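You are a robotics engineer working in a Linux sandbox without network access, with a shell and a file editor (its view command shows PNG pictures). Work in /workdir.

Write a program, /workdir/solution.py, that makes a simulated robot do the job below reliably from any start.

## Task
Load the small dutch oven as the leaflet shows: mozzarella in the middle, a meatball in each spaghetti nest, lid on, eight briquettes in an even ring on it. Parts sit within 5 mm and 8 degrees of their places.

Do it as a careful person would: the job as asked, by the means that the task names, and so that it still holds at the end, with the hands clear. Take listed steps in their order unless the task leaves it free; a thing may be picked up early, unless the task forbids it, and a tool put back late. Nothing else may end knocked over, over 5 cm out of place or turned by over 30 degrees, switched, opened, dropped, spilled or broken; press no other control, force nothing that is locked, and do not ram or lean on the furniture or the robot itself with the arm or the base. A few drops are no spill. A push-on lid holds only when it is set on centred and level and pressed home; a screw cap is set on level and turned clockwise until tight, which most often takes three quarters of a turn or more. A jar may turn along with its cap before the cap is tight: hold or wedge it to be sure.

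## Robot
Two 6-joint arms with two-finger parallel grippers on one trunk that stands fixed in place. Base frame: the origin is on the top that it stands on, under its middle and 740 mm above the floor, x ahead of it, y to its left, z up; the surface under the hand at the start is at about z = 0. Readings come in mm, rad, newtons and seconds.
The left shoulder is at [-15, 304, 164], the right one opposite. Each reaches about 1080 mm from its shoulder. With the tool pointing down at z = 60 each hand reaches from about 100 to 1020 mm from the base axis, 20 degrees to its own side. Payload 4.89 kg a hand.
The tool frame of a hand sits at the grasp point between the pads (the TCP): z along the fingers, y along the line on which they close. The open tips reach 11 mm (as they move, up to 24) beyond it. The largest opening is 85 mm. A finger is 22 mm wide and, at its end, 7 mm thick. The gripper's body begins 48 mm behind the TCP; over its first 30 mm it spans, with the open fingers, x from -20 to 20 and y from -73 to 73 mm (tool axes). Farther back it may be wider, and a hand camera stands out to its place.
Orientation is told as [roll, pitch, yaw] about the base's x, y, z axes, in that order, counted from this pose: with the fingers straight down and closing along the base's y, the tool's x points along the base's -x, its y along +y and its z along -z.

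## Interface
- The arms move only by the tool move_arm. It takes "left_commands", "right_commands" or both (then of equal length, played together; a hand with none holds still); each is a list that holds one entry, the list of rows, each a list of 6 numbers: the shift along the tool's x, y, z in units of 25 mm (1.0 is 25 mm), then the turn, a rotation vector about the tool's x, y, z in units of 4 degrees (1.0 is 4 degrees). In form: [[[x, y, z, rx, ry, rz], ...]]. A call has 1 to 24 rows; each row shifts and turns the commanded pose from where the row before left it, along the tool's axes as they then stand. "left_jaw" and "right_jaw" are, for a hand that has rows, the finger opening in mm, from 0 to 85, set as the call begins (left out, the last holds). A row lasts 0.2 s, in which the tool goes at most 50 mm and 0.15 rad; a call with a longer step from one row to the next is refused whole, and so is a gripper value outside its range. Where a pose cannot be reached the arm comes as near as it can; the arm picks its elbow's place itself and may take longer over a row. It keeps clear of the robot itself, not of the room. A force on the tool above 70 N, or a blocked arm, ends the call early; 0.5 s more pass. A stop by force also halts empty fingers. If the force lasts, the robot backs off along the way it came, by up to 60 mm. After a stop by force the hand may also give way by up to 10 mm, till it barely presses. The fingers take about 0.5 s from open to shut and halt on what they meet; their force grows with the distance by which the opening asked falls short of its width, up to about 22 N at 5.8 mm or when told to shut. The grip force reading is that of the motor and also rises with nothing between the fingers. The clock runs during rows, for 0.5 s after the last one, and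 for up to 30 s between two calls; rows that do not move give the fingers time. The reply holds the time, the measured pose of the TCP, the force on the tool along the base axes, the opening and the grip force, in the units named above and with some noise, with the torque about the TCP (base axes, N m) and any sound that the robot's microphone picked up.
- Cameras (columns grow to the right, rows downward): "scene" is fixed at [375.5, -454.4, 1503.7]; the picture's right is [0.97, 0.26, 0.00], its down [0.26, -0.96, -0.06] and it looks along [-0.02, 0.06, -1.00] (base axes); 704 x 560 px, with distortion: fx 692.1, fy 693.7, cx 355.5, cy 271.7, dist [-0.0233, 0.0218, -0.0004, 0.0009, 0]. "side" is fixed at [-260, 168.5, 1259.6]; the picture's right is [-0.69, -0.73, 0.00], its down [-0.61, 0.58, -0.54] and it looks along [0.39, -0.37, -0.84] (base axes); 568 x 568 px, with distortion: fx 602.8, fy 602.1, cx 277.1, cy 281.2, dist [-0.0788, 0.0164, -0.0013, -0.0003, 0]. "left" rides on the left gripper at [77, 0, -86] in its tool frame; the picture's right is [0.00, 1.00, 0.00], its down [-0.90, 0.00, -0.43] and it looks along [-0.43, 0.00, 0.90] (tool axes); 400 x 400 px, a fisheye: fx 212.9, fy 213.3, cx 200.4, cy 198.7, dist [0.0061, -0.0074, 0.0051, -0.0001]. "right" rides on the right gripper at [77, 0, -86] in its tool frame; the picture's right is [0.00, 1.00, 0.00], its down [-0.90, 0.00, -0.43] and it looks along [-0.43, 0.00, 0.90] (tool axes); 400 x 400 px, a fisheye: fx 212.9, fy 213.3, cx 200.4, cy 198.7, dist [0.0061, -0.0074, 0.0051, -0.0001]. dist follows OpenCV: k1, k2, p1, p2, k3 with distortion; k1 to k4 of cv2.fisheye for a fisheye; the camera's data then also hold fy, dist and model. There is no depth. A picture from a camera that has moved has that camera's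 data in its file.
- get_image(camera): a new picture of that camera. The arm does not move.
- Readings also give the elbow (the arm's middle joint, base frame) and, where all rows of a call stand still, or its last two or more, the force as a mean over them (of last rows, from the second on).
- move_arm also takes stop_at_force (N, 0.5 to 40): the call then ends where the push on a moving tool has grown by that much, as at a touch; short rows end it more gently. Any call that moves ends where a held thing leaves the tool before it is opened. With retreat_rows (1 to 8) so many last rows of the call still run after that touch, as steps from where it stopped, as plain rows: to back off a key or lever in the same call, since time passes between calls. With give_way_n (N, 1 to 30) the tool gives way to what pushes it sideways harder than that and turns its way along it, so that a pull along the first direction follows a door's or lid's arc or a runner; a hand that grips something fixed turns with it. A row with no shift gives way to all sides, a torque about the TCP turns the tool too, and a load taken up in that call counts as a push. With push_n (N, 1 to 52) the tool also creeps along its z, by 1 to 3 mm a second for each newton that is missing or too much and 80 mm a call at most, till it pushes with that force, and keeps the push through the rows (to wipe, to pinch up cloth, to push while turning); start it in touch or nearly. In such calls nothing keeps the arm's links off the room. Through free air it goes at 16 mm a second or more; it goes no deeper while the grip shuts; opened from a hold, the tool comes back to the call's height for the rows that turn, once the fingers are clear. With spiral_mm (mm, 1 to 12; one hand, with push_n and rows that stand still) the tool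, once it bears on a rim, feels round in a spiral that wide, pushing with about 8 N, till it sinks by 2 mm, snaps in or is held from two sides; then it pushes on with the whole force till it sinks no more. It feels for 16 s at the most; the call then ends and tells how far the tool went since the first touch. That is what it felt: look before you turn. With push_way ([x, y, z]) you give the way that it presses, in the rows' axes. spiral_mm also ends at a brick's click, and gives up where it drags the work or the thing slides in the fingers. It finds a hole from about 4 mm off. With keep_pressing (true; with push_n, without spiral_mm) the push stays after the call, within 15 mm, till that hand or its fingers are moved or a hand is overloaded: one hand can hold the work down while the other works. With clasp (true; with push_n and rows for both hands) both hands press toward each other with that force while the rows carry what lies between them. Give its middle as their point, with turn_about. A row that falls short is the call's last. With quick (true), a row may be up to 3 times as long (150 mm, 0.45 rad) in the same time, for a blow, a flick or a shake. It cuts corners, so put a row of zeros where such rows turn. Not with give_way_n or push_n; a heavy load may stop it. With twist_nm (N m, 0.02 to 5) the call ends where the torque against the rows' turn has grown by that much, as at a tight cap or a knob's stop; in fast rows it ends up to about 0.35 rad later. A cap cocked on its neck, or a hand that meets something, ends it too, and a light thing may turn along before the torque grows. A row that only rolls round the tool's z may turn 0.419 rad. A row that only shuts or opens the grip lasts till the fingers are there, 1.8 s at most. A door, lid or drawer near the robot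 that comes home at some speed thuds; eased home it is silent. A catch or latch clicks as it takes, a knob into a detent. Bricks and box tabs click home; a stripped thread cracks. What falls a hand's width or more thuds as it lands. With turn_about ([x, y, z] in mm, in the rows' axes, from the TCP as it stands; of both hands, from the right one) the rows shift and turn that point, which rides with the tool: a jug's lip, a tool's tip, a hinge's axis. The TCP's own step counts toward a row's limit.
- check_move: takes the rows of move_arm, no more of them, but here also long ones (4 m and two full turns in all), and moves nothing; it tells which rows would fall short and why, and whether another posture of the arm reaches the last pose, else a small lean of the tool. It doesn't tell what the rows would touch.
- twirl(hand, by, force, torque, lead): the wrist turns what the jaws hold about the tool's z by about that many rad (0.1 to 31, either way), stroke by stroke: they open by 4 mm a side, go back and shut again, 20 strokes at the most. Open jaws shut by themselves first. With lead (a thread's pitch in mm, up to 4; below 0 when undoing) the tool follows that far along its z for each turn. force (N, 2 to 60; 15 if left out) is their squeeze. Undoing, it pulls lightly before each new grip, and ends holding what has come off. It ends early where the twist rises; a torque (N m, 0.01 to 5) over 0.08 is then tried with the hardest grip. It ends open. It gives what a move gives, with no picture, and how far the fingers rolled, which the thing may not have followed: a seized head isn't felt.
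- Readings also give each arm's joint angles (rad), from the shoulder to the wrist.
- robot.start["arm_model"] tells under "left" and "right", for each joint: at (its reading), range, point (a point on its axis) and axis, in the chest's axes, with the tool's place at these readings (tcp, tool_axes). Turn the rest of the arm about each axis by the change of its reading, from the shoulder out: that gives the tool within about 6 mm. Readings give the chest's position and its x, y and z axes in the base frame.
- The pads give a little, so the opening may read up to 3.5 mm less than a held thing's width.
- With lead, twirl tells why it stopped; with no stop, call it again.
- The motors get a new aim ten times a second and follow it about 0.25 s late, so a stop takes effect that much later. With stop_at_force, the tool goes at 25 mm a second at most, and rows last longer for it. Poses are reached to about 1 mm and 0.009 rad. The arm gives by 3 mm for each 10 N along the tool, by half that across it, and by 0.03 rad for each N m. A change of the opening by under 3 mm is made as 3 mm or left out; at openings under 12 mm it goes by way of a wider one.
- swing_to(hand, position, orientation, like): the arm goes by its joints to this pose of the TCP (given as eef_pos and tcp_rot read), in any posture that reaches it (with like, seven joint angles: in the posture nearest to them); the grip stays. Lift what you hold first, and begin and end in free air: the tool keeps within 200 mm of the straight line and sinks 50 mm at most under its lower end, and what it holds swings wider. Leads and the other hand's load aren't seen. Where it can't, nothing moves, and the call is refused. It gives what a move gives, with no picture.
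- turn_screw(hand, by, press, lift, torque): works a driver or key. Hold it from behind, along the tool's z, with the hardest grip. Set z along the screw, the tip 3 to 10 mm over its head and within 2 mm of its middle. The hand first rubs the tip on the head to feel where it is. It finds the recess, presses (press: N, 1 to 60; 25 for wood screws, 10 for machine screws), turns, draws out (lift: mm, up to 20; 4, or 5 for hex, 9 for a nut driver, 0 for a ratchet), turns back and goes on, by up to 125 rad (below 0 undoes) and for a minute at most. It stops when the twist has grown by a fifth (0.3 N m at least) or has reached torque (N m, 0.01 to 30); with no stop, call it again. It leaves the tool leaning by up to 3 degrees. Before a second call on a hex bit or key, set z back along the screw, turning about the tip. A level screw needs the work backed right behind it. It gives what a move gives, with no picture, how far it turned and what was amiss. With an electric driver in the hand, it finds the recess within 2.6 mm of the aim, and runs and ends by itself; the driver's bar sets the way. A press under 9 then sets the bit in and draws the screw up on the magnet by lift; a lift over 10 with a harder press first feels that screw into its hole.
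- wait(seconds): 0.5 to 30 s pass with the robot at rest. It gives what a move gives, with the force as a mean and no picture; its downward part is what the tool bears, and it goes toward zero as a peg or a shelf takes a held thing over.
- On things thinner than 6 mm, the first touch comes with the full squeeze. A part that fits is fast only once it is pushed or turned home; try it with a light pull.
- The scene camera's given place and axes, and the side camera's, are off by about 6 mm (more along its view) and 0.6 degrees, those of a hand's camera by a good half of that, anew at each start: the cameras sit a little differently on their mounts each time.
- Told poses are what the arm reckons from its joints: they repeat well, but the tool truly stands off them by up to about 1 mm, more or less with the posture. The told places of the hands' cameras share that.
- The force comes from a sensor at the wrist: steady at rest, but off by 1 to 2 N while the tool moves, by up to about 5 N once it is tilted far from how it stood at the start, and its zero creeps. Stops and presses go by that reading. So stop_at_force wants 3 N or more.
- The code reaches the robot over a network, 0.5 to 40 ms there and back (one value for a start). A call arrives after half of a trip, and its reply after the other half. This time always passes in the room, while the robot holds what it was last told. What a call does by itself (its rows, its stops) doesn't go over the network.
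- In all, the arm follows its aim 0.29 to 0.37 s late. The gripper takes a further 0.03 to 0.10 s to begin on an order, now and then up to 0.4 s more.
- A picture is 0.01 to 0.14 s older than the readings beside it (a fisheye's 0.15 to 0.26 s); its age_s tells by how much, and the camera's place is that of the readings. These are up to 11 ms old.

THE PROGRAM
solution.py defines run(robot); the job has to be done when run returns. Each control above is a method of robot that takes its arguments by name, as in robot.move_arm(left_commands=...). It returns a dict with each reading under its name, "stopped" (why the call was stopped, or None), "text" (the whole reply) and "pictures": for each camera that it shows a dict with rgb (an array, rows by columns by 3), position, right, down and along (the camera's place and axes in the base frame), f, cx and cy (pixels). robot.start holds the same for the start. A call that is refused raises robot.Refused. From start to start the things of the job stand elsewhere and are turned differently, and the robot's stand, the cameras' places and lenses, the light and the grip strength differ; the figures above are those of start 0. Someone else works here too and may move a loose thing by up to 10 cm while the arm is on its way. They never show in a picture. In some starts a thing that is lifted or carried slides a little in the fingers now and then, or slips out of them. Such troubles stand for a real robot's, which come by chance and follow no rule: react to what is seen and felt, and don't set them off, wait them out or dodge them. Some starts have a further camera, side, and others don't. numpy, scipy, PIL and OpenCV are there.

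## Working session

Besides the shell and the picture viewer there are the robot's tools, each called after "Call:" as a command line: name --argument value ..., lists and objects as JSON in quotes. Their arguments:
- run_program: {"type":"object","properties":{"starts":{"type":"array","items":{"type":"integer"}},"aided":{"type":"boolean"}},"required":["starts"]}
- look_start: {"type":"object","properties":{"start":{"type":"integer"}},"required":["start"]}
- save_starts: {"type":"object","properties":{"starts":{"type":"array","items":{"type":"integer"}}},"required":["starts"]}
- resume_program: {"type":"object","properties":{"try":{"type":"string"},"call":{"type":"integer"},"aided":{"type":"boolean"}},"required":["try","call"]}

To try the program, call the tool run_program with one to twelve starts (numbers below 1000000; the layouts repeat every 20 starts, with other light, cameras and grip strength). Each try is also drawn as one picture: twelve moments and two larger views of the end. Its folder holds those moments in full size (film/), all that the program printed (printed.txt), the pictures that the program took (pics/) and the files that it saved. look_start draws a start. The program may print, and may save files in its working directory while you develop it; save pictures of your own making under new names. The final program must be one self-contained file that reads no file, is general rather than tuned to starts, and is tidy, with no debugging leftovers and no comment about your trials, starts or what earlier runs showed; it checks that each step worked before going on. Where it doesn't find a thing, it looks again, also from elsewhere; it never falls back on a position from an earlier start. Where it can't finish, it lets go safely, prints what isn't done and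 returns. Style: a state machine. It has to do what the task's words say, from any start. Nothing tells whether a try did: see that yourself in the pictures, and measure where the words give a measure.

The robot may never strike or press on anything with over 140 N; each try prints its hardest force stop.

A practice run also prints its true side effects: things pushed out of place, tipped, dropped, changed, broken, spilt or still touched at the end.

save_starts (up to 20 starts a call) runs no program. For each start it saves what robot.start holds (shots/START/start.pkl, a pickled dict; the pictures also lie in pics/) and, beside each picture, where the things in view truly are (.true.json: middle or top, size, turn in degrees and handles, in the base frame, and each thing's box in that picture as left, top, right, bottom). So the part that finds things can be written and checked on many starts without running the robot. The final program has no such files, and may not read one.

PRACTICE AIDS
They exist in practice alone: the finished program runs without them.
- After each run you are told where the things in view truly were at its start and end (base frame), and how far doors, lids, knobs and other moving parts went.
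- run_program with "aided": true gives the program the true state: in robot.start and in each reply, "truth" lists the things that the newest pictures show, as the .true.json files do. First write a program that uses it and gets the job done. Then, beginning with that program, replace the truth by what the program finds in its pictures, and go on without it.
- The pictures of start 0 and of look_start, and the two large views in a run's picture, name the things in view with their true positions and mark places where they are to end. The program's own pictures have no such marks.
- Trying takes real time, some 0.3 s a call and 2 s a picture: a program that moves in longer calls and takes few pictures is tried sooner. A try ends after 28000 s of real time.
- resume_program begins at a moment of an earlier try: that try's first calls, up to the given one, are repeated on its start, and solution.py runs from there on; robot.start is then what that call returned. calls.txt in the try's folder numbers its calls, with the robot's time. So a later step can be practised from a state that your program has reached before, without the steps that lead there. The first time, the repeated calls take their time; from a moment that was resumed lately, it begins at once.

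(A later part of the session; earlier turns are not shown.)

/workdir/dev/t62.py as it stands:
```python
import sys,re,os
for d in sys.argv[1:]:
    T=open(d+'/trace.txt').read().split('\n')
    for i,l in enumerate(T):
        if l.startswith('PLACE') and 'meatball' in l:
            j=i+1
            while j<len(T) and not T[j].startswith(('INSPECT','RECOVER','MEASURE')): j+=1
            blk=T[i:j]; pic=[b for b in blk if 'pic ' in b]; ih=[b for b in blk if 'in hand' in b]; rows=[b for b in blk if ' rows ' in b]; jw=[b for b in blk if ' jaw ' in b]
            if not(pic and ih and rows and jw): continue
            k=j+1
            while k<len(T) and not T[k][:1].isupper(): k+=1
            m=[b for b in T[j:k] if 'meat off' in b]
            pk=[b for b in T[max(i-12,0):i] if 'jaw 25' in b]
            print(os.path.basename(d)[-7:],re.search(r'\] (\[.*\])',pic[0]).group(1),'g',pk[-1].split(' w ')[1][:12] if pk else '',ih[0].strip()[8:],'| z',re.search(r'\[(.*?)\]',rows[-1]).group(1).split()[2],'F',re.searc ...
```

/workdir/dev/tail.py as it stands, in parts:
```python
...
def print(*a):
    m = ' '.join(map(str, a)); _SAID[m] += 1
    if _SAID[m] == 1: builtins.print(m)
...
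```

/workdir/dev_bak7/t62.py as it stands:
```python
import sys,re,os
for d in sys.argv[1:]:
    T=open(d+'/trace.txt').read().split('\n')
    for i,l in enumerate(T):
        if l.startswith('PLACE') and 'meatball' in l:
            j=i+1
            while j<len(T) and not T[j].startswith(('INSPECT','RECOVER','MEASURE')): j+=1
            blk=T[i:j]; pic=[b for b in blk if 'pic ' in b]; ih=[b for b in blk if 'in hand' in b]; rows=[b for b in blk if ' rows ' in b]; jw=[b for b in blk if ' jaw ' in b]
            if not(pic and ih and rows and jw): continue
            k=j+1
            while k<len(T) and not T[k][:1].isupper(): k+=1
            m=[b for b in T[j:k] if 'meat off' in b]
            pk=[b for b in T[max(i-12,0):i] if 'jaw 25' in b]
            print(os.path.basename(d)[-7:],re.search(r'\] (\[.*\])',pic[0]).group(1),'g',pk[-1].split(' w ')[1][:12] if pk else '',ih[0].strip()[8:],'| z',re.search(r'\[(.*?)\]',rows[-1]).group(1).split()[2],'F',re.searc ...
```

Call:
run_program --starts '[72,80,81,83,84,86,87,89,91,96]' --aided true

```text
start 72: the program ran to its end; ended at 729 s after 426 calls; force stops 0; side effects: none; picture: runs/032_start72/film.png
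truly, at the start (base frame, mm): small oven lid middle [202.0, -803.0, 26.0], turned 158.0 degrees; mozzarella piece middle [168.0, -136.0, 15.0], turned 91.0 degrees; spaghetti nest middle [238.0, -143.0, 17.0], turned -89.0 degrees; frozen meatball middle [168.0, -196.0, 18.0], turned -89.0 degrees; spaghetti nest middle [239.0, -225.0, 17.0], turned -19.0 degrees; frozen meatball middle [169.0, -256.0, 18.0], turned 11.0 degrees; spaghetti nest middle [240.0, -307.0, 17.0], turned 51.0 degrees; frozen meatball middle [170.0, -316.0, 18.0], turned 111.0 degrees; quick-light briquette middle [415.0, -89.0, 17.0], turned -92.0 degrees; quick-light briquette middle [411.0, -157.0, 17.0], turned -88.0 degrees; quick-light briquette middle [407.0, -224.0, 17.0], turned -95.0 degrees; quick-light briquette middle [404.0, -292.0, 17.0], turned -98.0 degrees; quick-light briquette middle [483.0, -92.0, 17.0], turned -100.0 degrees; quick-light briquette middle [479.0, -160.0, 17.0], turned -99.0 degrees; quick-light briquette middle [475.0, -228.0, 17.0], turned -94.0 degrees; quick-light briquette middle [471.0, -296.0, 17.0], turned -100.0 degrees
truly, at the end (base frame, mm): small oven lid middle [325.0, -502.0, 124.0], turned -90.0 degrees; mozzarella piece middle [326.0, -500.0, 44.0], turned -13.0 degrees; spaghetti nest middle [299.0, -546.0, 46.0], turned -76.0 degrees; frozen meatball middle [376.0, -499.0, 58.0], turned -163.0 degrees; spaghetti nest middle [377.0, -499.0, 46.0], turned -94.0 degrees; frozen meatball middle [298.0, -457.0, 58.0], turned -50.0 degrees; spaghetti nest middle [299.0, -457.0, 46.0], turned -39.0 degrees; frozen meatball middle [298.0, -547.0, 58.0], turned 51.0 degrees; quick-light briquette middle [396.0, -501.0, 123.0], turned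 -90.0 degrees; quick-light briquette middle [376.0, -551.0, 123.0], turned -134.0 degrees; quick-light briquette middle [273.0, -452.0, 123.0], turned -44.0 degrees; quick-light briquette middle [324.0, -574.0, 123.0], turned -89.0 degrees; quick-light briquette middle [375.0, -451.0, 123.0], turned 135.0 degrees; quick-light briquette middle [325.0, -432.0, 123.0], turned 90.0 degrees; quick-light briquette middle [254.0, -504.0, 123.0], turned 90.0 degrees; quick-light briquette middle [274.0, -552.0, 123.0], turned -45.0 degrees
The oven is loaded.
time 729 calls 426 pics 75 cpu 53 snags 0 retries {10: 2} repeats []

start 80: the program ran to its end; ended at 759 s after 456 calls; force stops 0; side effects: none; picture: runs/032_start80/film.png
truly, at the start (base frame, mm): small oven lid middle [244.0, -683.0, 26.0], turned 104.0 degrees; mozzarella piece middle [240.0, -7.0, 15.0], turned 65.0 degrees; spaghetti nest middle [300.0, -44.0, 17.0], turned -115.0 degrees; frozen meatball middle [214.0, -61.0, 18.0], turned -115.0 degrees; spaghetti nest middle [265.0, -118.0, 17.0], turned -45.0 degrees; frozen meatball middle [188.0, -116.0, 18.0], turned -15.0 degrees; spaghetti nest middle [230.0, -193.0, 17.0], turned 25.0 degrees; frozen meatball middle [163.0, -170.0, 18.0], turned 85.0 degrees; quick-light briquette middle [436.0, -4.0, 17.0], turned -83.0 degrees; quick-light briquette middle [443.0, -72.0, 17.0], turned -79.0 degrees; quick-light briquette middle [450.0, -140.0, 17.0], turned -86.0 degrees; quick-light briquette middle [457.0, -207.0, 17.0], turned -89.0 degrees; quick-light briquette middle [504.0, 3.0, 17.0], turned -91.0 degrees; quick-light briquette middle [511.0, -65.0, 17.0], turned -90.0 degrees; quick-light briquette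 middle [517.0, -133.0, 17.0], turned -85.0 degrees; quick-light briquette middle [524.0, -200.0, 17.0], turned -91.0 degrees
truly, at the end (base frame, mm): small oven lid middle [326.0, -402.0, 124.0], turned 90.0 degrees; mozzarella piece middle [325.0, -401.0, 44.0], turned 124.0 degrees; spaghetti nest middle [298.0, -446.0, 46.0], turned 112.0 degrees; frozen meatball middle [379.0, -405.0, 58.0], turned 170.0 degrees; spaghetti nest middle [299.0, -355.0, 46.0], turned 1.0 degrees; frozen meatball middle [300.0, -357.0, 58.0], turned -36.0 degrees; spaghetti nest middle [378.0, -402.0, 46.0], turned 11.0 degrees; frozen meatball middle [299.0, -448.0, 58.0], turned 24.0 degrees; quick-light briquette middle [376.0, -352.0, 123.0], turned -135.0 degrees; quick-light briquette middle [326.0, -330.0, 123.0], turned 0.0 degrees; quick-light briquette middle [325.0, -474.0, 123.0], turned -91.0 degrees; quick-light briquette middle [275.0, -351.0, 123.0], turned -46.0 degrees; quick-light briquette middle [254.0, -400.0, 123.0], turned 90.0 degrees; quick-light briquette middle [396.0, -403.0, 123.0], turned -91.0 degrees; quick-light briquette middle [275.0, -452.0, 123.0], turned 45.0 degrees; quick-light briquette middle [374.0, -452.0, 123.0], turned -45.0 degrees
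The oven is loaded.
time 759 calls 456 pics 83 cpu 71 snags 0 retries {8: 2, 9: 2} repeats []

start 81: the program ran to its end; ended at 667 s after 391 calls; force stops 0; side effects: none; picture: runs/032_start81/film.png
truly, at the start (base frame, mm): small oven lid middle [321.0, -518.0, 26.0], turned 98.0 degrees; mozzarella piece middle [195.0, 145.0, 15.0], turned 92.0 degrees; spaghetti nest middle [265.0, 140.0, 17.0], turned -88.0 degrees; frozen meatball middle [197.0, 85.0, 18.0], turned -88.0 degrees; spaghetti nest middle [269.0, 58.0, 17.0], turned -18.0 degrees; frozen meatball middle [200.0, 25.0, 18.0], turned 12.0 degrees; spaghetti nest middle [272.0, -24.0, 17.0], turned 52.0 degrees; frozen meatball middle [203.0, -35.0, 18.0], turned 112.0 degrees; quick-light briquette middle [479.0, 157.0, 17.0], turned -99.0 degrees; quick-light briquette middle [467.0, 90.0, 17.0], turned -94.0 degrees; quick-light briquette middle [456.0, 23.0, 17.0], turned -102.0 degrees; quick-light briquette middle [444.0, -44.0, 17.0], turned -104.0 degrees; quick-light briquette middle [546.0, 145.0, 17.0], turned -106.0 degrees; quick-light briquette middle [534.0, 78.0, 17.0], turned -106.0 degrees; quick-light briquette middle [523.0, 11.0, 17.0], turned -101.0 degrees; quick-light briquette middle [511.0, -56.0, 17.0], turned -106.0 degrees
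truly, at the end (base frame, mm): small oven lid middle [324.0, -248.0, 124.0], turned 90.0 degrees; mozzarella piece middle [325.0, -249.0, 44.0], turned 123.0 degrees; spaghetti nest middle [298.0, -294.0, 46.0], turned 34.0 degrees; frozen meatball middle [300.0, -203.0, 58.0], turned -119.0 degrees; spaghetti nest middle [299.0, -203.0, 46.0], turned -18.0 degrees; frozen meatball middle [375.0, -247.0, 58.0], turned -33.0 degrees; spaghetti nest middle [376.0, -248.0, 46.0], turned -67.0 degrees; frozen meatball middle [299.0, -293.0, 58.0], turned -156.0 degrees; quick-light briquette middle [374.0, -197.0, 123.0], turned -45.0 degrees; quick-light briquette middle [375.0, -298.0, 123.0], turned -135.0 degrees; quick-light briquette middle [323.0, -320.0, 123.0], turned -90.0 degrees; quick-light briquette middle [253.0, -248.0, 123.0], turned -90.0 degrees; quick-light briquette middle [396.0, -248.0, 123.0], turned -180.0 degrees; quick-light briquette middle [325.0, -177.0, 123.0], turned 0.0 degrees; quick-light briquette middle [274.0, -197.0, 123.0], turned 45.0 degrees; quick-light briquette middle [273.0, -297.0, 123.0], turned 135.0 degrees
The oven is loaded.
time 667 calls 391 pics 70 cpu 60 snags 0 retries {} repeats []

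start 83: the program ran to its end; ended at 694 s after 402 calls; force stops 0; side effects: none; picture: runs/032_start83/film.png
truly, at the start (base frame, mm): small oven lid middle [257.0, -683.0, 26.0], turned 159.0 degrees; mozzarella piece middle [177.0, -33.0, 15.0], turned 100.0 degrees; spaghetti nest middle [247.0, -29.0, 17.0], turned -80.0 degrees; frozen meatball middle [187.0, -92.0, 18.0], turned -80.0 degrees; spaghetti nest middle [261.0, -110.0, 17.0], turned -10.0 degrees; frozen meatball middle [197.0, -152.0, 18.0], turned 20.0 degrees; spaghetti nest middle [275.0, -191.0, 17.0], turned 60.0 degrees; frozen meatball middle [208.0, -211.0, 18.0], turned 120.0 degrees; quick-light briquette middle [399.0, -5.0, 17.0], turned -85.0 degrees; quick-light briquette middle [404.0, -73.0, 17.0], turned -81.0 degrees; quick-light briquette middle [409.0, -140.0, 17.0], turned -88.0 degrees; quick-light briquette middle [414.0, -208.0, 17.0], turned -90.0 degrees; quick-light briquette middle [467.0, 0.0, 17.0], turned -92.0 degrees; quick-light briquette middle [472.0, -68.0, 17.0], turned -92.0 degrees; quick-light briquette middle [477.0, -135.0, 17.0], turned -87.0 degrees; quick-light briquette middle [482.0, -203.0, 17.0], turned -92.0 degrees
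truly, at the end (base frame, mm): small oven lid middle [325.0, -399.0, 124.0], turned 90.0 degrees; mozzarella piece middle [326.0, -399.0, 44.0], turned 40.0 degrees; spaghetti nest middle [300.0, -443.0, 46.0], turned 146.0 degrees; frozen meatball middle [379.0, -397.0, 58.0], turned -139.0 degrees; spaghetti nest middle [300.0, -354.0, 46.0], turned -9.0 degrees; frozen meatball middle [298.0, -354.0, 58.0], turned -24.0 degrees; spaghetti nest middle [379.0, -399.0, 46.0], turned -29.0 degrees; frozen meatball middle [300.0, -442.0, 58.0], turned 90.0 degrees; quick-light briquette middle [255.0, -401.0, 123.0], turned 0.0 degrees; quick-light briquette middle [376.0, -346.0, 123.0], turned -135.0 degrees; quick-light briquette middle [276.0, -348.0, 123.0], turned 45.0 degrees; quick-light briquette middle [377.0, -448.0, 123.0], turned -45.0 degrees; quick-light briquette middle [275.0, -447.0, 123.0], turned 135.0 degrees; quick-light briquette middle [328.0, -468.0, 123.0], turned 0.0 degrees; quick-light briquette middle [397.0, -400.0, 123.0], turned -90.0 degrees; quick-light briquette middle [326.0, -326.0, 123.0], turned -90.0 degrees
The oven is loaded.
time 694 calls 402 pics 71 cpu 61 snags 0 retries {} repeats []

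start 84: the program ran to its end; ended at 740 s after 423 calls; force stops 0; side effects: none; picture: runs/032_start84/film.png
truly, at the start (base frame, mm): small oven lid middle [316.0, -404.0, 26.0], turned -39.0 degrees; mozzarella piece middle [138.0, 273.0, 15.0], turned 114.0 degrees; spaghetti nest middle [205.0, 294.0, 17.0], turned -66.0 degrees; frozen meatball middle [162.0, 218.0, 18.0], turned -66.0 degrees; spaghetti nest middle [238.0, 219.0, 17.0], turned 4.0 degrees; frozen meatball middle [187.0, 163.0, 18.0], turned 34.0 degrees; spaghetti nest middle [272.0, 144.0, 17.0], turned 74.0 degrees; frozen meatball middle [211.0, 108.0, 18.0], turned 134.0 degrees; quick-light briquette middle [438.0, 321.0, 17.0], turned -91.0 degrees; quick-light briquette middle [436.0, 253.0, 17.0], turned -87.0 degrees; quick-light briquette middle [434.0, 185.0, 17.0], turned -94.0 degrees; quick-light briquette middle [431.0, 117.0, 17.0], turned -97.0 degrees; quick-light briquette middle [506.0, 318.0, 17.0], turned -99.0 degrees; quick-light briquette middle [504.0, 250.0, 17.0], turned -98.0 degrees; quick-light briquette middle [502.0, 182.0, 17.0], turned -93.0 degrees; quick-light briquette middle [499.0, 114.0, 17.0], turned -99.0 degrees
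truly, at the end (base frame, mm): small oven lid middle [325.0, -101.0, 124.0], turned 90.0 degrees; mozzarella piece middle [326.0, -100.0, 44.0], turned 114.0 degrees; spaghetti nest middle [299.0, -144.0, 46.0], turned 23.0 degrees; frozen meatball middle [300.0, -143.0, 58.0], turned -78.0 degrees; spaghetti nest middle [299.0, -56.0, 46.0], turned 5.0 degrees; frozen meatball middle [299.0, -56.0, 58.0], turned 48.0 degrees; spaghetti nest middle [378.0, -100.0, 46.0], turned 163.0 degrees; frozen meatball middle [377.0, -101.0, 58.0], turned 134.0 degrees; quick-light briquette middle [397.0, -100.0, 123.0], turned -90.0 degrees; quick-light briquette middle [377.0, -150.0, 123.0], turned 45.0 degrees; quick-light briquette middle [326.0, -172.0, 123.0], turned 0.0 degrees; quick-light briquette middle [275.0, -150.0, 123.0], turned 44.0 degrees; quick-light briquette middle [375.0, -49.0, 123.0], turned -45.0 degrees; quick-light briquette middle [325.0, -28.0, 123.0], turned 180.0 degrees; quick-light briquette middle [275.0, -49.0, 123.0], turned -135.0 degrees; quick-light briquette middle [254.0, -100.0, 123.0], turned 180.0 degrees
The oven is loaded.
time 740 calls 423 pics 75 cpu 67 snags 0 retries {} repeats []

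start 86: the program ran to its end; ended at 985 s after 581 calls; force stops 0; side effects: pasta nest broken; picture: runs/032_start86/film.png
truly, at the start (base frame, mm): small oven lid middle [236.0, -814.0, 26.0], turned 116.0 degrees; mozzarella piece middle [167.0, -115.0, 15.0], turned 106.0 degrees; spaghetti nest middle [237.0, -104.0, 17.0], turned -74.0 degrees; frozen meatball middle [184.0, -173.0, 18.0], turned -74.0 degrees; spaghetti nest middle [259.0, -183.0, 17.0], turned -4.0 degrees; frozen meatball middle [200.0, -231.0, 18.0], turned 26.0 degrees; spaghetti nest middle [281.0, -262.0, 17.0], turned 66.0 degrees; frozen meatball middle [216.0, -288.0, 18.0], turned 126.0 degrees; quick-light briquette middle [418.0, -85.0, 17.0], turned -89.0 degrees; quick-light briquette middle [418.0, -153.0, 17.0], turned -85.0 degrees; quick-light briquette middle [418.0, -221.0, 17.0], turned -92.0 degrees; quick-light briquette middle [417.0, -289.0, 17.0], turned -95.0 degrees; quick-light briquette middle [486.0, -85.0, 17.0], turned -97.0 degrees; quick-light briquette middle [486.0, -153.0, 17.0], turned -96.0 degrees; quick-light briquette middle [486.0, -221.0, 17.0], turned -91.0 degrees; quick-light briquette middle [485.0, -289.0, 17.0], turned -97.0 degrees
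truly, at the end (base frame, mm): small oven lid middle [325.0, -498.0, 124.0], turned 90.0 degrees; mozzarella piece middle [325.0, -499.0, 44.0], turned 31.0 degrees; spaghetti nest middle [299.0, -545.0, 46.0], turned -37.0 degrees; frozen meatball middle [376.0, -496.0, 58.0], turned -151.0 degrees; spaghetti nest middle [377.0, -498.0, 46.0], turned -95.0 degrees; frozen meatball middle [298.0, -451.0, 58.0], turned -20.0 degrees; spaghetti nest middle [299.0, -453.0, 46.0], turned 28.0 degrees; frozen meatball middle [300.0, -546.0, 58.0], turned 65.0 degrees; quick-light briquette middle [376.0, -446.0, 123.0], turned 135.0 degrees; quick-light briquette middle [255.0, -499.0, 123.0], turned 90.0 degrees; quick-light briquette middle [275.0, -447.0, 123.0], turned -45.0 degrees; quick-light briquette middle [277.0, -547.0, 123.0], turned 136.0 degrees; quick-light briquette middle [398.0, -498.0, 123.0], turned -90.0 degrees; quick-light briquette middle [326.0, -426.0, 123.0], turned 180.0 degrees; quick-light briquette middle [377.0, -548.0, 123.0], turned -135.0 degrees; quick-light briquette middle [325.0, -569.0, 123.0], turned -180.0 degrees
pick: the fingers missed the nest
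place: the lid met something above its place
The oven is loaded.
time 985 calls 581 pics 109 cpu 97 snags 5 retries {1: 2, 2: 2, 3: 3, 7: 2, 14: 2} repeats [4]

start 87: the program ran to its end; ended at 696 s after 414 calls; force stops 0; side effects: none; picture: runs/032_start87/film.png
truly, at the start (base frame, mm): small oven lid middle [261.0, -602.0, 26.0], turned 69.0 degrees; mozzarella piece middle [202.0, 62.0, 15.0], turned 105.0 degrees; spaghetti nest middle [272.0, 73.0, 17.0], turned -75.0 degrees; frozen meatball middle [217.0, 4.0, 18.0], turned -75.0 degrees; spaghetti nest middle [293.0, -7.0, 17.0], turned -5.0 degrees; frozen meatball middle [233.0, -54.0, 18.0], turned 25.0 degrees; spaghetti nest middle [314.0, -86.0, 17.0], turned 65.0 degrees; frozen meatball middle [248.0, -112.0, 18.0], turned 125.0 degrees; quick-light briquette middle [440.0, 92.0, 17.0], turned -76.0 degrees; quick-light briquette middle [455.0, 26.0, 17.0], turned -72.0 degrees; quick-light briquette middle [470.0, -40.0, 17.0], turned -79.0 degrees; quick-light briquette middle [485.0, -107.0, 17.0], turned -82.0 degrees; quick-light briquette middle [507.0, 107.0, 17.0], turned -84.0 degrees; quick-light briquette middle [522.0, 41.0, 17.0], turned -83.0 degrees; quick-light briquette middle [536.0, -25.0, 17.0], turned -78.0 degrees; quick-light briquette middle [551.0, -92.0, 17.0], turned -84.0 degrees
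truly, at the end (base frame, mm): small oven lid middle [326.0, -299.0, 124.0], turned 90.0 degrees; mozzarella piece middle [326.0, -300.0, 44.0], turned 45.0 degrees; spaghetti nest middle [300.0, -344.0, 46.0], turned 150.0 degrees; frozen meatball middle [379.0, -300.0, 58.0], turned -136.0 degrees; spaghetti nest middle [300.0, -255.0, 46.0], turned -172.0 degrees; frozen meatball middle [301.0, -255.0, 58.0], turned -21.0 degrees; spaghetti nest middle [378.0, -301.0, 46.0], turned -56.0 degrees; frozen meatball middle [299.0, -344.0, 58.0], turned -152.0 degrees; quick-light briquette middle [397.0, -299.0, 123.0], turned -90.0 degrees; quick-light briquette middle [277.0, -249.0, 123.0], turned -136.0 degrees; quick-light briquette middle [275.0, -350.0, 123.0], turned 44.0 degrees; quick-light briquette middle [255.0, -300.0, 123.0], turned 0.0 degrees; quick-light briquette middle [375.0, -248.0, 123.0], turned -45.0 degrees; quick-light briquette middle [327.0, -229.0, 123.0], turned 180.0 degrees; quick-light briquette middle [376.0, -350.0, 123.0], turned -135.0 degrees; quick-light briquette middle [325.0, -372.0, 123.0], turned -90.0 degrees
The oven is loaded.
time 696 calls 414 pics 76 cpu 71 snags 0 retries {} repeats []

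start 89: the program ran to its end; ended at 767 s after 434 calls; force stops 0; side effects: none; picture: runs/032_start89/film.png
truly, at the start (base frame, mm): small oven lid middle [286.0, -590.0, 26.0], turned 145.0 degrees; mozzarella piece middle [113.0, 114.0, 15.0], turned 107.0 degrees; spaghetti nest middle [182.0, 126.0, 17.0], turned -73.0 degrees; frozen meatball middle [130.0, 56.0, 18.0], turned -73.0 degrees; spaghetti nest middle [206.0, 48.0, 17.0], turned -3.0 degrees; frozen meatball middle [148.0, -1.0, 18.0], turned 27.0 degrees; spaghetti nest middle [230.0, -31.0, 17.0], turned 67.0 degrees; frozen meatball middle [165.0, -59.0, 18.0], turned 127.0 degrees; quick-light briquette middle [357.0, 138.0, 17.0], turned -90.0 degrees; quick-light briquette middle [357.0, 70.0, 17.0], turned -85.0 degrees; quick-light briquette middle [356.0, 2.0, 17.0], turned -93.0 degrees; quick-light briquette middle [355.0, -66.0, 17.0], turned -95.0 degrees; quick-light briquette middle [425.0, 137.0, 17.0], turned -97.0 degrees; quick-light briquette middle [425.0, 69.0, 17.0], turned -97.0 degrees; quick-light briquette middle [424.0, 1.0, 17.0], turned -92.0 degrees; quick-light briquette middle [423.0, -67.0, 17.0], turned -97.0 degrees
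truly, at the end (base frame, mm): small oven lid middle [275.0, -250.0, 124.0], turned 90.0 degrees; mozzarella piece middle [275.0, -250.0, 44.0], turned 167.0 degrees; spaghetti nest middle [248.0, -295.0, 46.0], turned -3.0 degrees; frozen meatball middle [247.0, -295.0, 58.0], turned 1.0 degrees; spaghetti nest middle [248.0, -204.0, 46.0], turned 11.0 degrees; frozen meatball middle [326.0, -251.0, 58.0], turned -63.0 degrees; spaghetti nest middle [327.0, -250.0, 46.0], turned -38.0 degrees; frozen meatball middle [248.0, -204.0, 58.0], turned 96.0 degrees; quick-light briquette middle [274.0, -321.0, 123.0], turned 0.0 degrees; quick-light briquette middle [276.0, -179.0, 123.0], turned -90.0 degrees; quick-light briquette middle [226.0, -199.0, 123.0], turned -45.0 degrees; quick-light briquette middle [224.0, -300.0, 123.0], turned -44.0 degrees; quick-light briquette middle [325.0, -200.0, 123.0], turned -45.0 degrees; quick-light briquette middle [345.0, -250.0, 123.0], turned 90.0 degrees; quick-light briquette middle [324.0, -301.0, 123.0], turned 45.0 degrees; quick-light briquette middle [203.0, -250.0, 123.0], turned 90.0 degrees
The oven is loaded.
time 767 calls 434 pics 73 cpu 73 snags 0 retries {} repeats []

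start 91: the program ran to its end; ended at 736 s after 427 calls; force stops 0; side effects: none; picture: runs/032_start91/film.png
truly, at the start (base frame, mm): small oven lid middle [226.0, -663.0, 26.0], turned 171.0 degrees; mozzarella piece middle [182.0, 16.0, 15.0], turned 95.0 degrees; spaghetti nest middle [252.0, 14.0, 17.0], turned -85.0 degrees; frozen meatball middle [187.0, -44.0, 18.0], turned -85.0 degrees; spaghetti nest middle [260.0, -68.0, 17.0], turned -15.0 degrees; frozen meatball middle [193.0, -104.0, 18.0], turned 15.0 degrees; spaghetti nest middle [267.0, -149.0, 17.0], turned 55.0 degrees; frozen meatball middle [198.0, -164.0, 18.0], turned 115.0 degrees; quick-light briquette middle [482.0, 57.0, 17.0], turned -103.0 degrees; quick-light briquette middle [466.0, -9.0, 17.0], turned -98.0 degrees; quick-light briquette middle [450.0, -75.0, 17.0], turned -105.0 degrees; quick-light briquette middle [434.0, -141.0, 17.0], turned -108.0 degrees; quick-light briquette middle [548.0, 41.0, 17.0], turned -110.0 degrees; quick-light briquette middle [532.0, -25.0, 17.0], turned -109.0 degrees; quick-light briquette middle [516.0, -91.0, 17.0], turned -104.0 degrees; quick-light briquette middle [501.0, -157.0, 17.0], turned -110.0 degrees
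truly, at the end (base frame, mm): small oven lid middle [323.0, -350.0, 124.0], turned 90.0 degrees; mozzarella piece middle [324.0, -350.0, 44.0], turned 51.0 degrees; spaghetti nest middle [299.0, -396.0, 46.0], turned 156.0 degrees; frozen meatball middle [377.0, -349.0, 58.0], turned -143.0 degrees; spaghetti nest middle [298.0, -306.0, 46.0], turned -15.0 degrees; frozen meatball middle [297.0, -305.0, 58.0], turned -16.0 degrees; spaghetti nest middle [377.0, -349.0, 46.0], turned -76.0 degrees; frozen meatball middle [300.0, -397.0, 58.0], turned 102.0 degrees; quick-light briquette middle [394.0, -349.0, 123.0], turned -90.0 degrees; quick-light briquette middle [375.0, -402.0, 123.0], turned -135.0 degrees; quick-light briquette middle [323.0, -421.0, 123.0], turned -90.0 degrees; quick-light briquette middle [272.0, -401.0, 123.0], turned -44.0 degrees; quick-light briquette middle [373.0, -300.0, 123.0], turned 135.0 degrees; quick-light briquette middle [322.0, -278.0, 123.0], turned 180.0 degrees; quick-light briquette middle [274.0, -298.0, 123.0], turned -135.0 degrees; quick-light briquette middle [251.0, -351.0, 123.0], turned 90.0 degrees
The oven is loaded.
time 736 calls 427 pics 76 cpu 63 snags 0 retries {11: 2} repeats []

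start 96: the program ran to its end; ended at 692 s after 395 calls; force stops 0; side effects: none; picture: runs/032_start96/film.png
truly, at the start (base frame, mm): small oven lid middle [290.0, -481.0, 26.0], turned -159.0 degrees; mozzarella piece middle [159.0, 192.0, 15.0], turned 87.0 degrees; spaghetti nest middle [229.0, 180.0, 17.0], turned -93.0 degrees; frozen meatball middle [156.0, 132.0, 18.0], turned -93.0 degrees; spaghetti nest middle [224.0, 98.0, 17.0], turned -23.0 degrees; frozen meatball middle [152.0, 72.0, 18.0], turned 7.0 degrees; spaghetti nest middle [219.0, 16.0, 17.0], turned 47.0 degrees; frozen meatball middle [149.0, 12.0, 18.0], turned 107.0 degrees; quick-light briquette middle [416.0, 202.0, 17.0], turned -84.0 degrees; quick-light briquette middle [422.0, 134.0, 17.0], turned -80.0 degrees; quick-light briquette middle [428.0, 66.0, 17.0], turned -87.0 degrees; quick-light briquette middle [434.0, -2.0, 17.0], turned -90.0 degrees; quick-light briquette middle [484.0, 207.0, 17.0], turned -92.0 degrees; quick-light briquette middle [489.0, 140.0, 17.0], turned -91.0 degrees; quick-light briquette middle [495.0, 72.0, 17.0], turned -86.0 degrees; quick-light briquette middle [501.0, 4.0, 17.0], turned -92.0 degrees
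truly, at the end (base frame, mm): small oven lid middle [324.0, -199.0, 124.0], turned -90.0 degrees; mozzarella piece middle [325.0, -200.0, 44.0], turned 101.0 degrees; spaghetti nest middle [299.0, -243.0, 46.0], turned 56.0 degrees; frozen meatball middle [298.0, -242.0, 58.0], turned 103.0 degrees; spaghetti nest middle [299.0, -154.0, 46.0], turned -69.0 degrees; frozen meatball middle [375.0, -200.0, 58.0], turned -39.0 degrees; spaghetti nest middle [376.0, -199.0, 46.0], turned -89.0 degrees; frozen meatball middle [297.0, -155.0, 58.0], turned 61.0 degrees; quick-light briquette middle [398.0, -199.0, 123.0], turned -90.0 degrees; quick-light briquette middle [375.0, -250.0, 123.0], turned -135.0 degrees; quick-light briquette middle [252.0, -200.0, 123.0], turned -89.0 degrees; quick-light briquette middle [273.0, -249.0, 123.0], turned -135.0 degrees; quick-light briquette middle [375.0, -148.0, 123.0], turned -136.0 degrees; quick-light briquette middle [326.0, -128.0, 123.0], turned 0.0 degrees; quick-light briquette middle [275.0, -146.0, 123.0], turned 45.0 degrees; quick-light briquette middle [323.0, -273.0, 123.0], turned -90.0 degrees
The oven is loaded.
time 692 calls 395 pics 72 cpu 63 snags 0 retries {} repeats []
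```

```bash
cd /workdir/dev; awk '/^PICK.*nest/{c++} c>=1' ../runs/032_start86/trace.txt | grep -v "off goal\|    pic\|^APPROACH\|^INSPECT\|   oven" | head -110 | cut -c1-170
```

```text
PICK t=94 call=58 right nest
      59 jaw 63.00 [ 255.  -213.7   96.8] F [0.2 0.  0.5] w 63.2 g 0.1  
      63 rows 4 [ 283.8 -260.    58.5] F [-0.3 -0.1  0.4] w 63.2 g 0.1  
      64 rows 11 [ 281.8 -259.8   34.6] F [ 0.1 -0.5  0.4] w 63.2 g 0.0  
      65 jaw 47.00 [ 281.8 -259.7   35.3] F [-0.6  0.   1.2] w 48.0 g 6.1 stopped in row 4 (right hand): the held thing left the tool; the comma 
   SNAG the fingers missed the nest
   thing [ 281.9 -261.     4.5] q1.00 err [0.9 1.  0.5]
RECOVER t=106 call=65 right nest
      67 jaw 53.00 [ 281.8 -259.7   35.4] F [-0.2 -0.3  0. ] w 52.8 g 0.0  
   thing [ 259.6 -181.6    4. ] q1.00 err [0.6 1.4 0. ]
PICK t=125 call=78 right nest
      79 jaw 63.00 [ 233.7 -132.8   94.4] F [ 0.1 -0.4  0.1] w 62.8 g 0.0  
      83 rows 4 [ 259.9 -181.7   56.7] F [0.4 0.  0.4] w 62.8 g 0.1  
      84 rows 10 [ 260.2 -181.4   35.4] F [ 0.4 -0.4  0.4] w 62.8 g 0.0  
      85 jaw 47.00 [ 260.3 -181.3   35.7] F [ 0.4 -0.6  0.3] w 50.4 g 12.1  
   thing [ 259.8 -181.7    4.1] q1.00 err [0.8 1.3 0.1]
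PLACE t=137 call=86 right nest
   in hand [ 1.7 -0.1  0.3] tilt 1 
      90 rows 18 [ 378.6 -498.2   76.2] F [ 0.2 -0.4  0. ] w 50.4 g 12.6  
      91 rows 13 [ 378.6 -498.2   65. ] F [ 0.5 -0.1  0.6] w 50.4 g 12.7 stopped in row 13 (right hand): the force on the tool changed by as mu 
      92 jaw 57.50 [ 378.6 -498.2   65. ] F [ 0.5 -0.1  0.3] w 57.6 g 0.1  
   thing [ 237.8 -102.1    4. ] q1.00 err [0.8 1.9 0. ]
PICK t=164 call=100 right nest
      101 jaw 63.00 [253.3 -48.   96.1] F [ 0.  -0.5  0. ] w 63.2 g 0.2  
      105 rows 4 [ 240.5 -104.4   56.6] F [ 0.3 -0.2  0.1] w 63.2 g 0.1  
      106 rows 10 [ 240.5 -104.6   34.8] F [ 0.2 -0.4  0.1] w 63.2 g 0.1  
      107 jaw 47.00 [ 240.8 -105.    34.8] F [0.4 0.  1.4] w 47.6 g 0.6 stopped in row 4 (right hand): the held thing left the tool; the comma 
        mean squeeze 1.60 w 47.6
   SNAG the fingers missed the nest
   thing [ 237.8 -102.1    3.8] q1.00 err [ 0.8  1.9 -0.2]
RECOVER t=180 call=110 right nest
      112 jaw 52.60 [ 240.8 -105.    34.9] F [ 0.2 -0.2  0.3] w 52.4 g 0.2  
   thing [ 280.1 -260.     4. ] q1.00 err [0.1 1.  0. ]
PICK t=205 call=124 right nest
      125 jaw 63.00 [ 252.3 -212.6   96.3] F [ 0.4 -0.1  0.3] w 63.2 g 0.1  
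      129 rows 4 [ 282.9 -262.    56.4] F [ 0.1 -0.5  0.5] w 63.2 g 0.0  
      130 rows 10 [ 283.6 -261.1   33.8] F [ 0.  -0.2  0.5] w 63.2 g 0.0  
      131 jaw 47.00 [ 283.7 -261.2   34.2] F [ 0.3 -0.3  0.8] w 50.1 g 13.6  
   thing [ 280.2 -259.9    3.5] q1.00 err [ 0.2  1.1 -0.5]
PLACE t=218 call=132 right nest
   in hand [-0.7 -0.5  0.5] tilt 1 
      136 rows 18 [ 300.2 -456.5   77. ] F [ 0.3 -0.1 -0.1] w 49.1 g 11.3  
      137 rows 15 [ 300.1 -456.5   64.6] F [ 0.8 -0.2  0.6] w 49.1 g 11.6 stopped in row 15 (right hand): the force on the tool changed by as mu 
      138 jaw 57.50 [ 300.1 -456.5   64.5] F [ 0.6 -0.2  0. ] w 57.6 g 0.2  
   thing [ 238.4 -100.7    4. ] q0.92 err [0.4 1.3 0. ]
PICK t=246 call=146 right nest
      147 jaw 63.00 [ 181.9 -101.4   95.5] F [ 0.6 -0.4 -0.2] w 63.2 g 0.1  
      151 rows 4 [ 239.1 -100.6   57.2] F [ 0.4 -0.2  0.2] w 63.2 g 0.0  
      152 rows 10 [ 238.5 -101.3   36. ] F [ 0.5 -0.2  0. ] w 63.2 g 0.1  
      153 jaw 47.00 [ 238.5 -101.3   35.8] F [ 0.1 -0.1  0.5] w 46.8 g 0.3 stopped in row 4 (right hand): the held thing left the tool; the comma 
        mean squeeze 1.40 w 47.2
   SNAG the fingers missed the nest
   thing [ 238.5 -100.8    4.1] q0.92 err [0.5 1.2 0.1]
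RECOVER t=262 call=156 right nest
      158 jaw 52.20 [ 238.5 -101.3   35.7] F [ 0.5 -0.1  0.2] w 52.4 g 0.2  
   thing [ 238.5 -100.8    4.1] q0.92 err [0.5 1.2 0.1]
MEASURE t=285 call=168 left nest
   known {'lid': 1, 'briq': 3, 'meat': 3, 'nest': 3, 'mozz': 1}
   known {'lid': 1, 'briq': 3, 'meat': 3, 'nest': 3, 'mozz': 1}
   known {'lid': 1, 'briq': 4, 'meat': 3, 'nest': 3, 'mozz': 1}
   known {'lid': 1, 'briq': 4, 'meat': 3, 'nest': 3, 'mozz': 1}
   measured oven [ 325.5 -498.9    0. ] 0.1 mount [2.05, 1.7, 6.88, -0.06, 0.05, -0.04]
   thing [ 237.8 -100.8    4. ] q0.98 err [-0.2  1.2 -0. ]
PICK t=319 call=190 left nest
      191 jaw 63.00 [268.  -52.8  96.7] F [-0.1  0.7  0.3] w 63.2 g 0.2  
      195 rows 5 [ 244.2 -107.4   50.4] F [-0.2  0.1  1.5] w 63.2 g 0.0  
      196 rows 10 [ 244.1 -107.    29.2] F [-0.7 -0.3  0.2] w 63.2 g 0.2  
      197 jaw 47.00 [ 244.2 -107.3   28.4] F [ 0.2 -0.3  1.6] w 47.6 g 1.5 stopped in row 4 (left hand): the held thing left the tool; the comman 
        mean squeeze 1.53 w 47.6
   SNAG the fingers missed the nest
   thing [ 237.9 -101.2    0.7] q0.98 err [-0.1  0.8 -3.3]
RECOVER t=336 call=200 left nest
      202 jaw 52.60 [ 244.2 -107.3   28.4] F [0.  0.1 0.7] w 53.2 g 0.1  
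   thing [ 238.1 -100.6    4. ] q1.00 err [ 0.1  0.4 -0. ]
PICK t=362 call=214 left nest
      215 jaw 63.00 [ 277.3 -140.4   92.4] F [-0.2  0.2  0.4] w 63.2 g 0.0  
      219 rows 5 [245.8 -96.1  50.1] F [-0.2 -0.8  1.3] w 63.2 g 0.1  
      220 rows 10 [246.2 -97.3  30.4] F [-0.2 -2.   0.8] w 63.2 g 0.1 stopped in row 10 (left hand): the force on the tool changed by as muc 
      222 jaw 47.00 [246.2 -97.4  31.7] F [-0.3 -1.2  1.4] w 49.1 g 5.7  
   thing [ 238.  -100.3    0.4] q1.00 err [ 0.   0.7 -3.6]
PLACE t=378 call=223 left nest
   in hand [ 1.2  0.3 -0.2] tilt 1 
MEASURE t=385 call=227 left nest
   in hand [ 1.1 -0.1  0.4] tilt 17 
   in hand [ 1.4  0.  -0.2] tilt 17 
   measured oven [ 325.4 -498.8    0. ] 0.1 mount [2.05, 1.7, 6.88, -0.06, 0.05, -0.04]
PLACE t=389 call=233 left nest
   in hand [ 0.8 -0.2 -0.4] tilt 1 
      237 rows 18 [ 303.4 -536.7   73.4] F [-0.4 -1.2  0.4] w 49.1 g 5.8  
      238 rows 14 [ 304.  -536.5   60.7] F [-0.1 -0.9  2.7] w 49.1 g 5.4  
      239 jaw 57.50 [ 304.  -536.5   60.7] F [-0.1 -0.7  1.1] w 57.6 g 0.1  
   thing [ 184.6 -172.     4. ] q1.00 err [0.6 1.  0. ]
PICK t=433 call=251 right meatball
      252 jaw 39.00 [ 222.8 -133.5   96.3] F [ 0.2 -0.5  0.4] w 39.3 g 0.0  
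      256 rows 4 [ 184.5 -169.    62.7] F [-0.1 -0.2  0.8] w 39.3 g 0.1  
      257 rows 10 [ 186.1 -169.    41.2] F [ 0.2 -0.4  0.5] w 39.3 g 0.1  
      258 jaw 25.00 [ 186.2 -169.    41.1] F [ 0.3 -0.4  0.5] w 27.9 g 11.4  
   thing [ 184.5 -171.9    4.4] q1.00 err [0.5 1.1 0.4]
PLACE t=446 call=259 right meatball
   in hand [1.8 0.3 1.1] tilt 0 
      263 rows 16 [ 380.  -496.8   95.5] F [0.  0.5 0.4] w 27.9 g 11.4  
      264 rows 13 [ 379.9 -496.6   83.6] F [0.2 0.  0.1] w 27.9 g 11.5  
      265 jaw 33.50 [ 379.9 -496.6   83.5] F [ 0.2 -0.3  0.2] w 33.1 g 0.1  
   thing [ 200.9 -229.5    4. ] q1.00 err [ 0.9  1.5 -0. ]
PICK t=472 call=273 right meatball
      274 jaw 39.00 [ 249.  -201.7   95.9] F [ 0.1 -0.2  0.7] w 39.6 g 0.1  
      278 rows 4 [ 202.7 -227.1   63.7] F [ 0.3 -0.3  0.5] w 39.6 g 0.0  
      279 rows 11 [ 203.7 -226.7   41. ] F [-0.1  0.2  0.6] w 39.6 g 0.1  
      280 jaw 25.00 [ 203.2 -226.8   41.7] F [0.7 1.  2. ] w 28.3 g 16.7  
   thing [ 200.9 -229.5    4.6] q1.00 err [0.9 1.5 0.6]
```

```bash
cd /workdir/dev; python score.py ../runs/032_start*; python t62.py ../runs/032_start80 2>/dev/null; grep -h "jaw 47" ../runs/0{14,15,25,31,32}_start*/trace.txt | sed -E 's/.* w ([0-9.]+) g ([0-9.]+).*/\1 \2/' | python -c "
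import sys,numpy as np
a=np.loadtxt(sys.stdin); print(len(a)); print(np.percentile(a,[0,2,5,10,25,50,75,90,95,98,100],axis=0).T.round(1)); print(a[np.argsort(a[:,1])][:14].tolist(), a[np.argsort(-a[:,1])][:10].tolist())"
```

```text
032_start72 | 1.0 | 1.0 2.3 0.7 | 1.6 2.4 1.9 | 2.0 | 1.7 4.0 2.9 2.9 0.8 3.3 1.0 1.5 | tilt [0, 0, 0]
032_start80 | 1.0 | 2.1 0.3 1.1 | 5.3 2.6 2.7 | 2.2 | 1.6 0.3 2.7 1.5 2.1 1.6 3.0 2.5 | tilt [2, 0, 1]
032_start81 | 1.0 | 2.4 1.7 1.5 | 3.8 2.1 2.3 | 2.2 | 3.8 2.1 2.4 2.6 2.5 1.7 2.0 2.9 | tilt [0, 0, 0]
032_start83 | 1.4 | 2.0 1.3 2.6 | 3.4 1.1 3.5 | 1.0 | 3.4 1.6 4.5 2.1 2.9 2.9 0.7 3.6 | tilt [0, 0, 0]
032_start84 | 1.0 | 0.7 1.3 1.3 | 1.0 1.3 2.6 | 1.0 | 0.6 0.3 1.2 0.7 1.6 0.7 0.7 0.7 | tilt [0, 0, 0]
032_start86 | 1.0 | 2.0 1.7 0.3 | 4.2 3.8 1.3 | 2.0 | 4.2 1.6 2.3 2.6 2.9 2.9 2.6 3.6 | tilt [0, 3, 0]
032_start87 | 1.0 | 1.2 1.2 1.7 | 1.7 2.2 1.3 | 1.4 | 0.6 1.3 0.7 2.5 0.7 2.0 1.2 1.6 | tilt [0, 0, 0]
032_start89 | 0.0 | 0.3 1.1 0.9 | 1.6 1.1 1.9 | 0.0 | 0.7 0.7 1.0 1.5 1.5 1.0 1.3 0.6 | tilt [0, 0, 0]
032_start91 | 1.0 | 1.0 1.5 0.7 | 1.0 1.9 2.1 | 2.0 | 2.6 2.9 2.0 1.7 1.6 3.1 2.5 2.5 | tilt [0, 0, 0]
032_start96 | 0.0 | 1.6 0.7 2.3 | 2.3 1.9 3.4 | 1.4 | 2.1 1.7 2.6 3.6 0.6 1.2 2.0 1.6 | tilt [0, 0, 0]
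meatball off nominal [2.1 3.8 4.3 5.3] off nest [1.4 2.2 2.4 3.2]
start80 [-30.4   0. ] g 28.4 g 7.8   [-2.7 -0.1 -0.1] tilt 1 | z 83. F [-0.3 -0.1  0.2]   |  [ 1.5 -1.8  0. ]   []
start80 [14.8  7.2] g 30.8 g 12.6  [-0.9 -0.2 -0.8] tilt 1 | z 84.3 F [-0.4 -0.4  0.6]   |  [ 1.3 -1.7  0. ]   []
start80 [-165.4   -7. ] g 29.2 g 10.2  [ 0.5 -0.1 -1.5] tilt 0 | z 83.8 F [ 0.1 -0.2  1.8]   |  [ 1.1 -1.9  0. ]   []
149
[[46.8 48.  48.6 48.8 49.3 50.1 50.5 50.8 50.9 51.1 51.3]
 [ 0.3  3.2  4.   4.7  6.5  8.5 10.8 12.8 13.7 14.4 14.6]]
[[46.8, 0.3], [47.6, 0.6], [47.6, 1.5], [49.0, 3.3], [48.8, 3.5], [48.1, 3.5], [49.2, 3.6], [48.3, 3.9], [48.8, 4.1], [48.8, 4.1], [49.1, 4.1], [48.8, 4.4], [48.8, 4.4], [48.8, 4.5]] [[50.4, 14.6], [50.9, 14.5], [50.9, 14.5], [50.4, 14.4], [50.8, 14.2], [50.4, 13.9], [50.4, 13.7], [50.8, 13.7], [50.1, 13.6], [50.4, 13.5]]
```

```bash
cd /workdir/dev; cat xb.sh xhead.py m1.py m3.py; echo ----; cat m2.py; echo ----; cat ../runs/032_start86/printed.txt; ls ../runs/032_start86 ../runs | head -80
```

```text
#!/bin/bash
cd /workdir/dev; cat p_head.py p_view.py p_kit.py p_find.py p_arm.py p_room.py p_move.py xhead.py $1 > ../solution.py

np.set_printoptions(precision=1, suppress=True, linewidth=200)
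class X(Arm):
    def __init__(s, robot, side):
        s.robot, s.side, s.load = robot, side, None
        s.read(robot.wait(seconds=0.5))
    def truth(s, name):
        return [t for t in s.robot.get_image(camera=s.side)['truth'] if name in t['name']]
    def still(s):
        r = s.robot.move_arm(**{s.side + '_commands': [[[0.] * 6] * 2]}); s.read(r); return np.array(r[s.side + '_mean force'])
def run(robot):
    a = X(robot, 'right'); yaw = a.pose[3]
    nest = min(a.truth('nest'), key=lambda t: apart(np.array(t['centre']), a.pose)); c = np.array(nest['centre']); print(nest, a.pose)
    a.jaws(29)
    for tag, p, top in (('nest', c, 30), ('table', np.array([400., -190, 0]), 0)):
      for lean in np.array([0, 7, 14, 21, 28]) * DEG:
        pose = np.r_[p[:2], top, yaw, lean]; pose[:3] -= tool_axes(pose)[:, 2] * tip_reach(29); pose[2] += 11 * np.sin(lean)
        a.slide(np.r_[a.pose[:2], 100, a.pose[3:]], 10); a.slide(np.r_[pose[:2], 100, pose[3:]], 15); a.slide(raised(pose, 7), 8); f0 = a.still(); out = []
        for k in range(24):
            a.send(a.rows(raised(a.pose, -0.6)[None])); f = a.still() - f0; out.append((round(a.pose[2] - pose[2], 1), round(f[2], 1)))
            if f[2] > 3: break
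        print(tag, round(lean / DEG), *['%s/%s' % o for o in out[-5:]], f)
    a.slide(np.r_[a.pose[:2], 100, a.pose[3:]], 10)
def run(robot):
    a = X(robot, 'right')
    def ft():
        rs = [robot.wait(seconds=1) for _ in range(5)]
        return np.mean([r['right_mean force'] for r in rs], 0), np.mean([r['right_torque'] for r in rs], 0)
    a.slide(raised(a.pose, -7), 2); f0, t0 = ft()
    a.slide(raised(a.pose, -4.5), 1); f, t = ft(); f, t = f - f0, (t - t0) * 1000
    r = np.cross(f, t) / (f @ f); print(a.pose, f, t, r, a.pose[:3] + r, r @ a.axes, f / length(f) * 10 @ a.axes)
    robot.get_image(camera='right'); robot.get_image(camera='scene'); robot.get_image(camera='left')
----
def run(robot):
    a = X(robot, 'right'); yaw = a.pose[3]; rng = np.random.default_rng(2)
    nests = [np.array(t['centre']) for t in a.truth('nest')]
    def go(pose, z=95):
        a.slide(np.r_[a.pose[:2], z, a.pose[3:]], 10); a.slide(np.r_[pose[:2], z, pose[3:]], 15); a.slide(raised(pose, 6), 8)
    def at(p, tipz, lean, yaw):
        pose = np.r_[p[:2], tipz, yaw, lean]; pose[:3] -= tool_axes(pose)[:, 2] * tip_reach(29); return pose
    def ball(p): return min(a.truth('meat'), key=lambda t: apart(np.array(t['centre']), p))
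    balls = [np.array(t['centre']) for t in a.truth('meat')]
    for b, n in zip(balls, nests):
        a.jaws(39); pose = at(b, 17, 0, yaw); go(pose); a.slide(pose, 2); a.jaws(25); a.rise(30); out = []; y = yaw
        try:
            for d in np.repeat([1.5, 2.5, 3.5, 4.5, 5.5, 7], 7):
                pose = at(n + np.r_[rng.uniform(-1.2, 1.2, 2), 0], 29 + d, 0, y); a.slide(raised(pose, 20), 10); a.slide(pose, 2)
                t0 = ball(n); a.jaws(33.5); a.rise(8); t1 = ball(n)
                out.append('%.1f:%d>%d' % (d, t0['tilt'], t1['tilt']))
                if t1['tilt'] > 8: break
                y = yaw + rng.uniform(-.6, .6)
                pose = at(np.array(t1['centre']), 29.3, 0, y); a.jaws(39); a.slide(raised(pose, 6), 3); a.slide(pose, 1); a.jaws(25); a.rise(10)
            print('  ', *out)
        except Snag as e: print('  ', *out, 'snag', e)
        a.jaws(39); a.rise(30)
----
pick: the fingers missed the nest
place: the lid met something above its place
The oven is loaded.
time 985 calls 581 pics 109 cpu 97 snags 5 retries {1: 2, 2: 2, 3: 3, 7: 2, 14: 2} repeats [4]
../runs:
002_start9
003_start0
004_start13
005_start13
006_start0
006_start9
007_start0
008_start13
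009_start13
010_start13
011_start13
012_start0
012_start1
012_start13
012_start17
012_start5
012_start9
013_start22
013_start23
013_start24
013_start26
013_start27
013_start28
013_start30
013_start31
013_start32
013_start34
013_start35
013_start36
014_start13
014_start22
014_start23
014_start28
014_start30
014_start32
014_start34
014_start35
014_start36
014_start38
014_start39
014_start9
015_start40
015_start41
015_start43
015_start44
015_start45
015_start46
015_start47
015_start49
015_start51
015_start53
015_start57
015_start59
016_start45
017_start51
018_start46
019_start46
020_start51
021_start45
022_start45
023_start51
024_start46
025_start41
025_start45
025_start46
025_start51
025_start53
025_start60
025_start62
025_start63
025_start68
025_start69
026_start68
027_start68
028_start68
029_start68
030_start68
031_start65
031_start70
```

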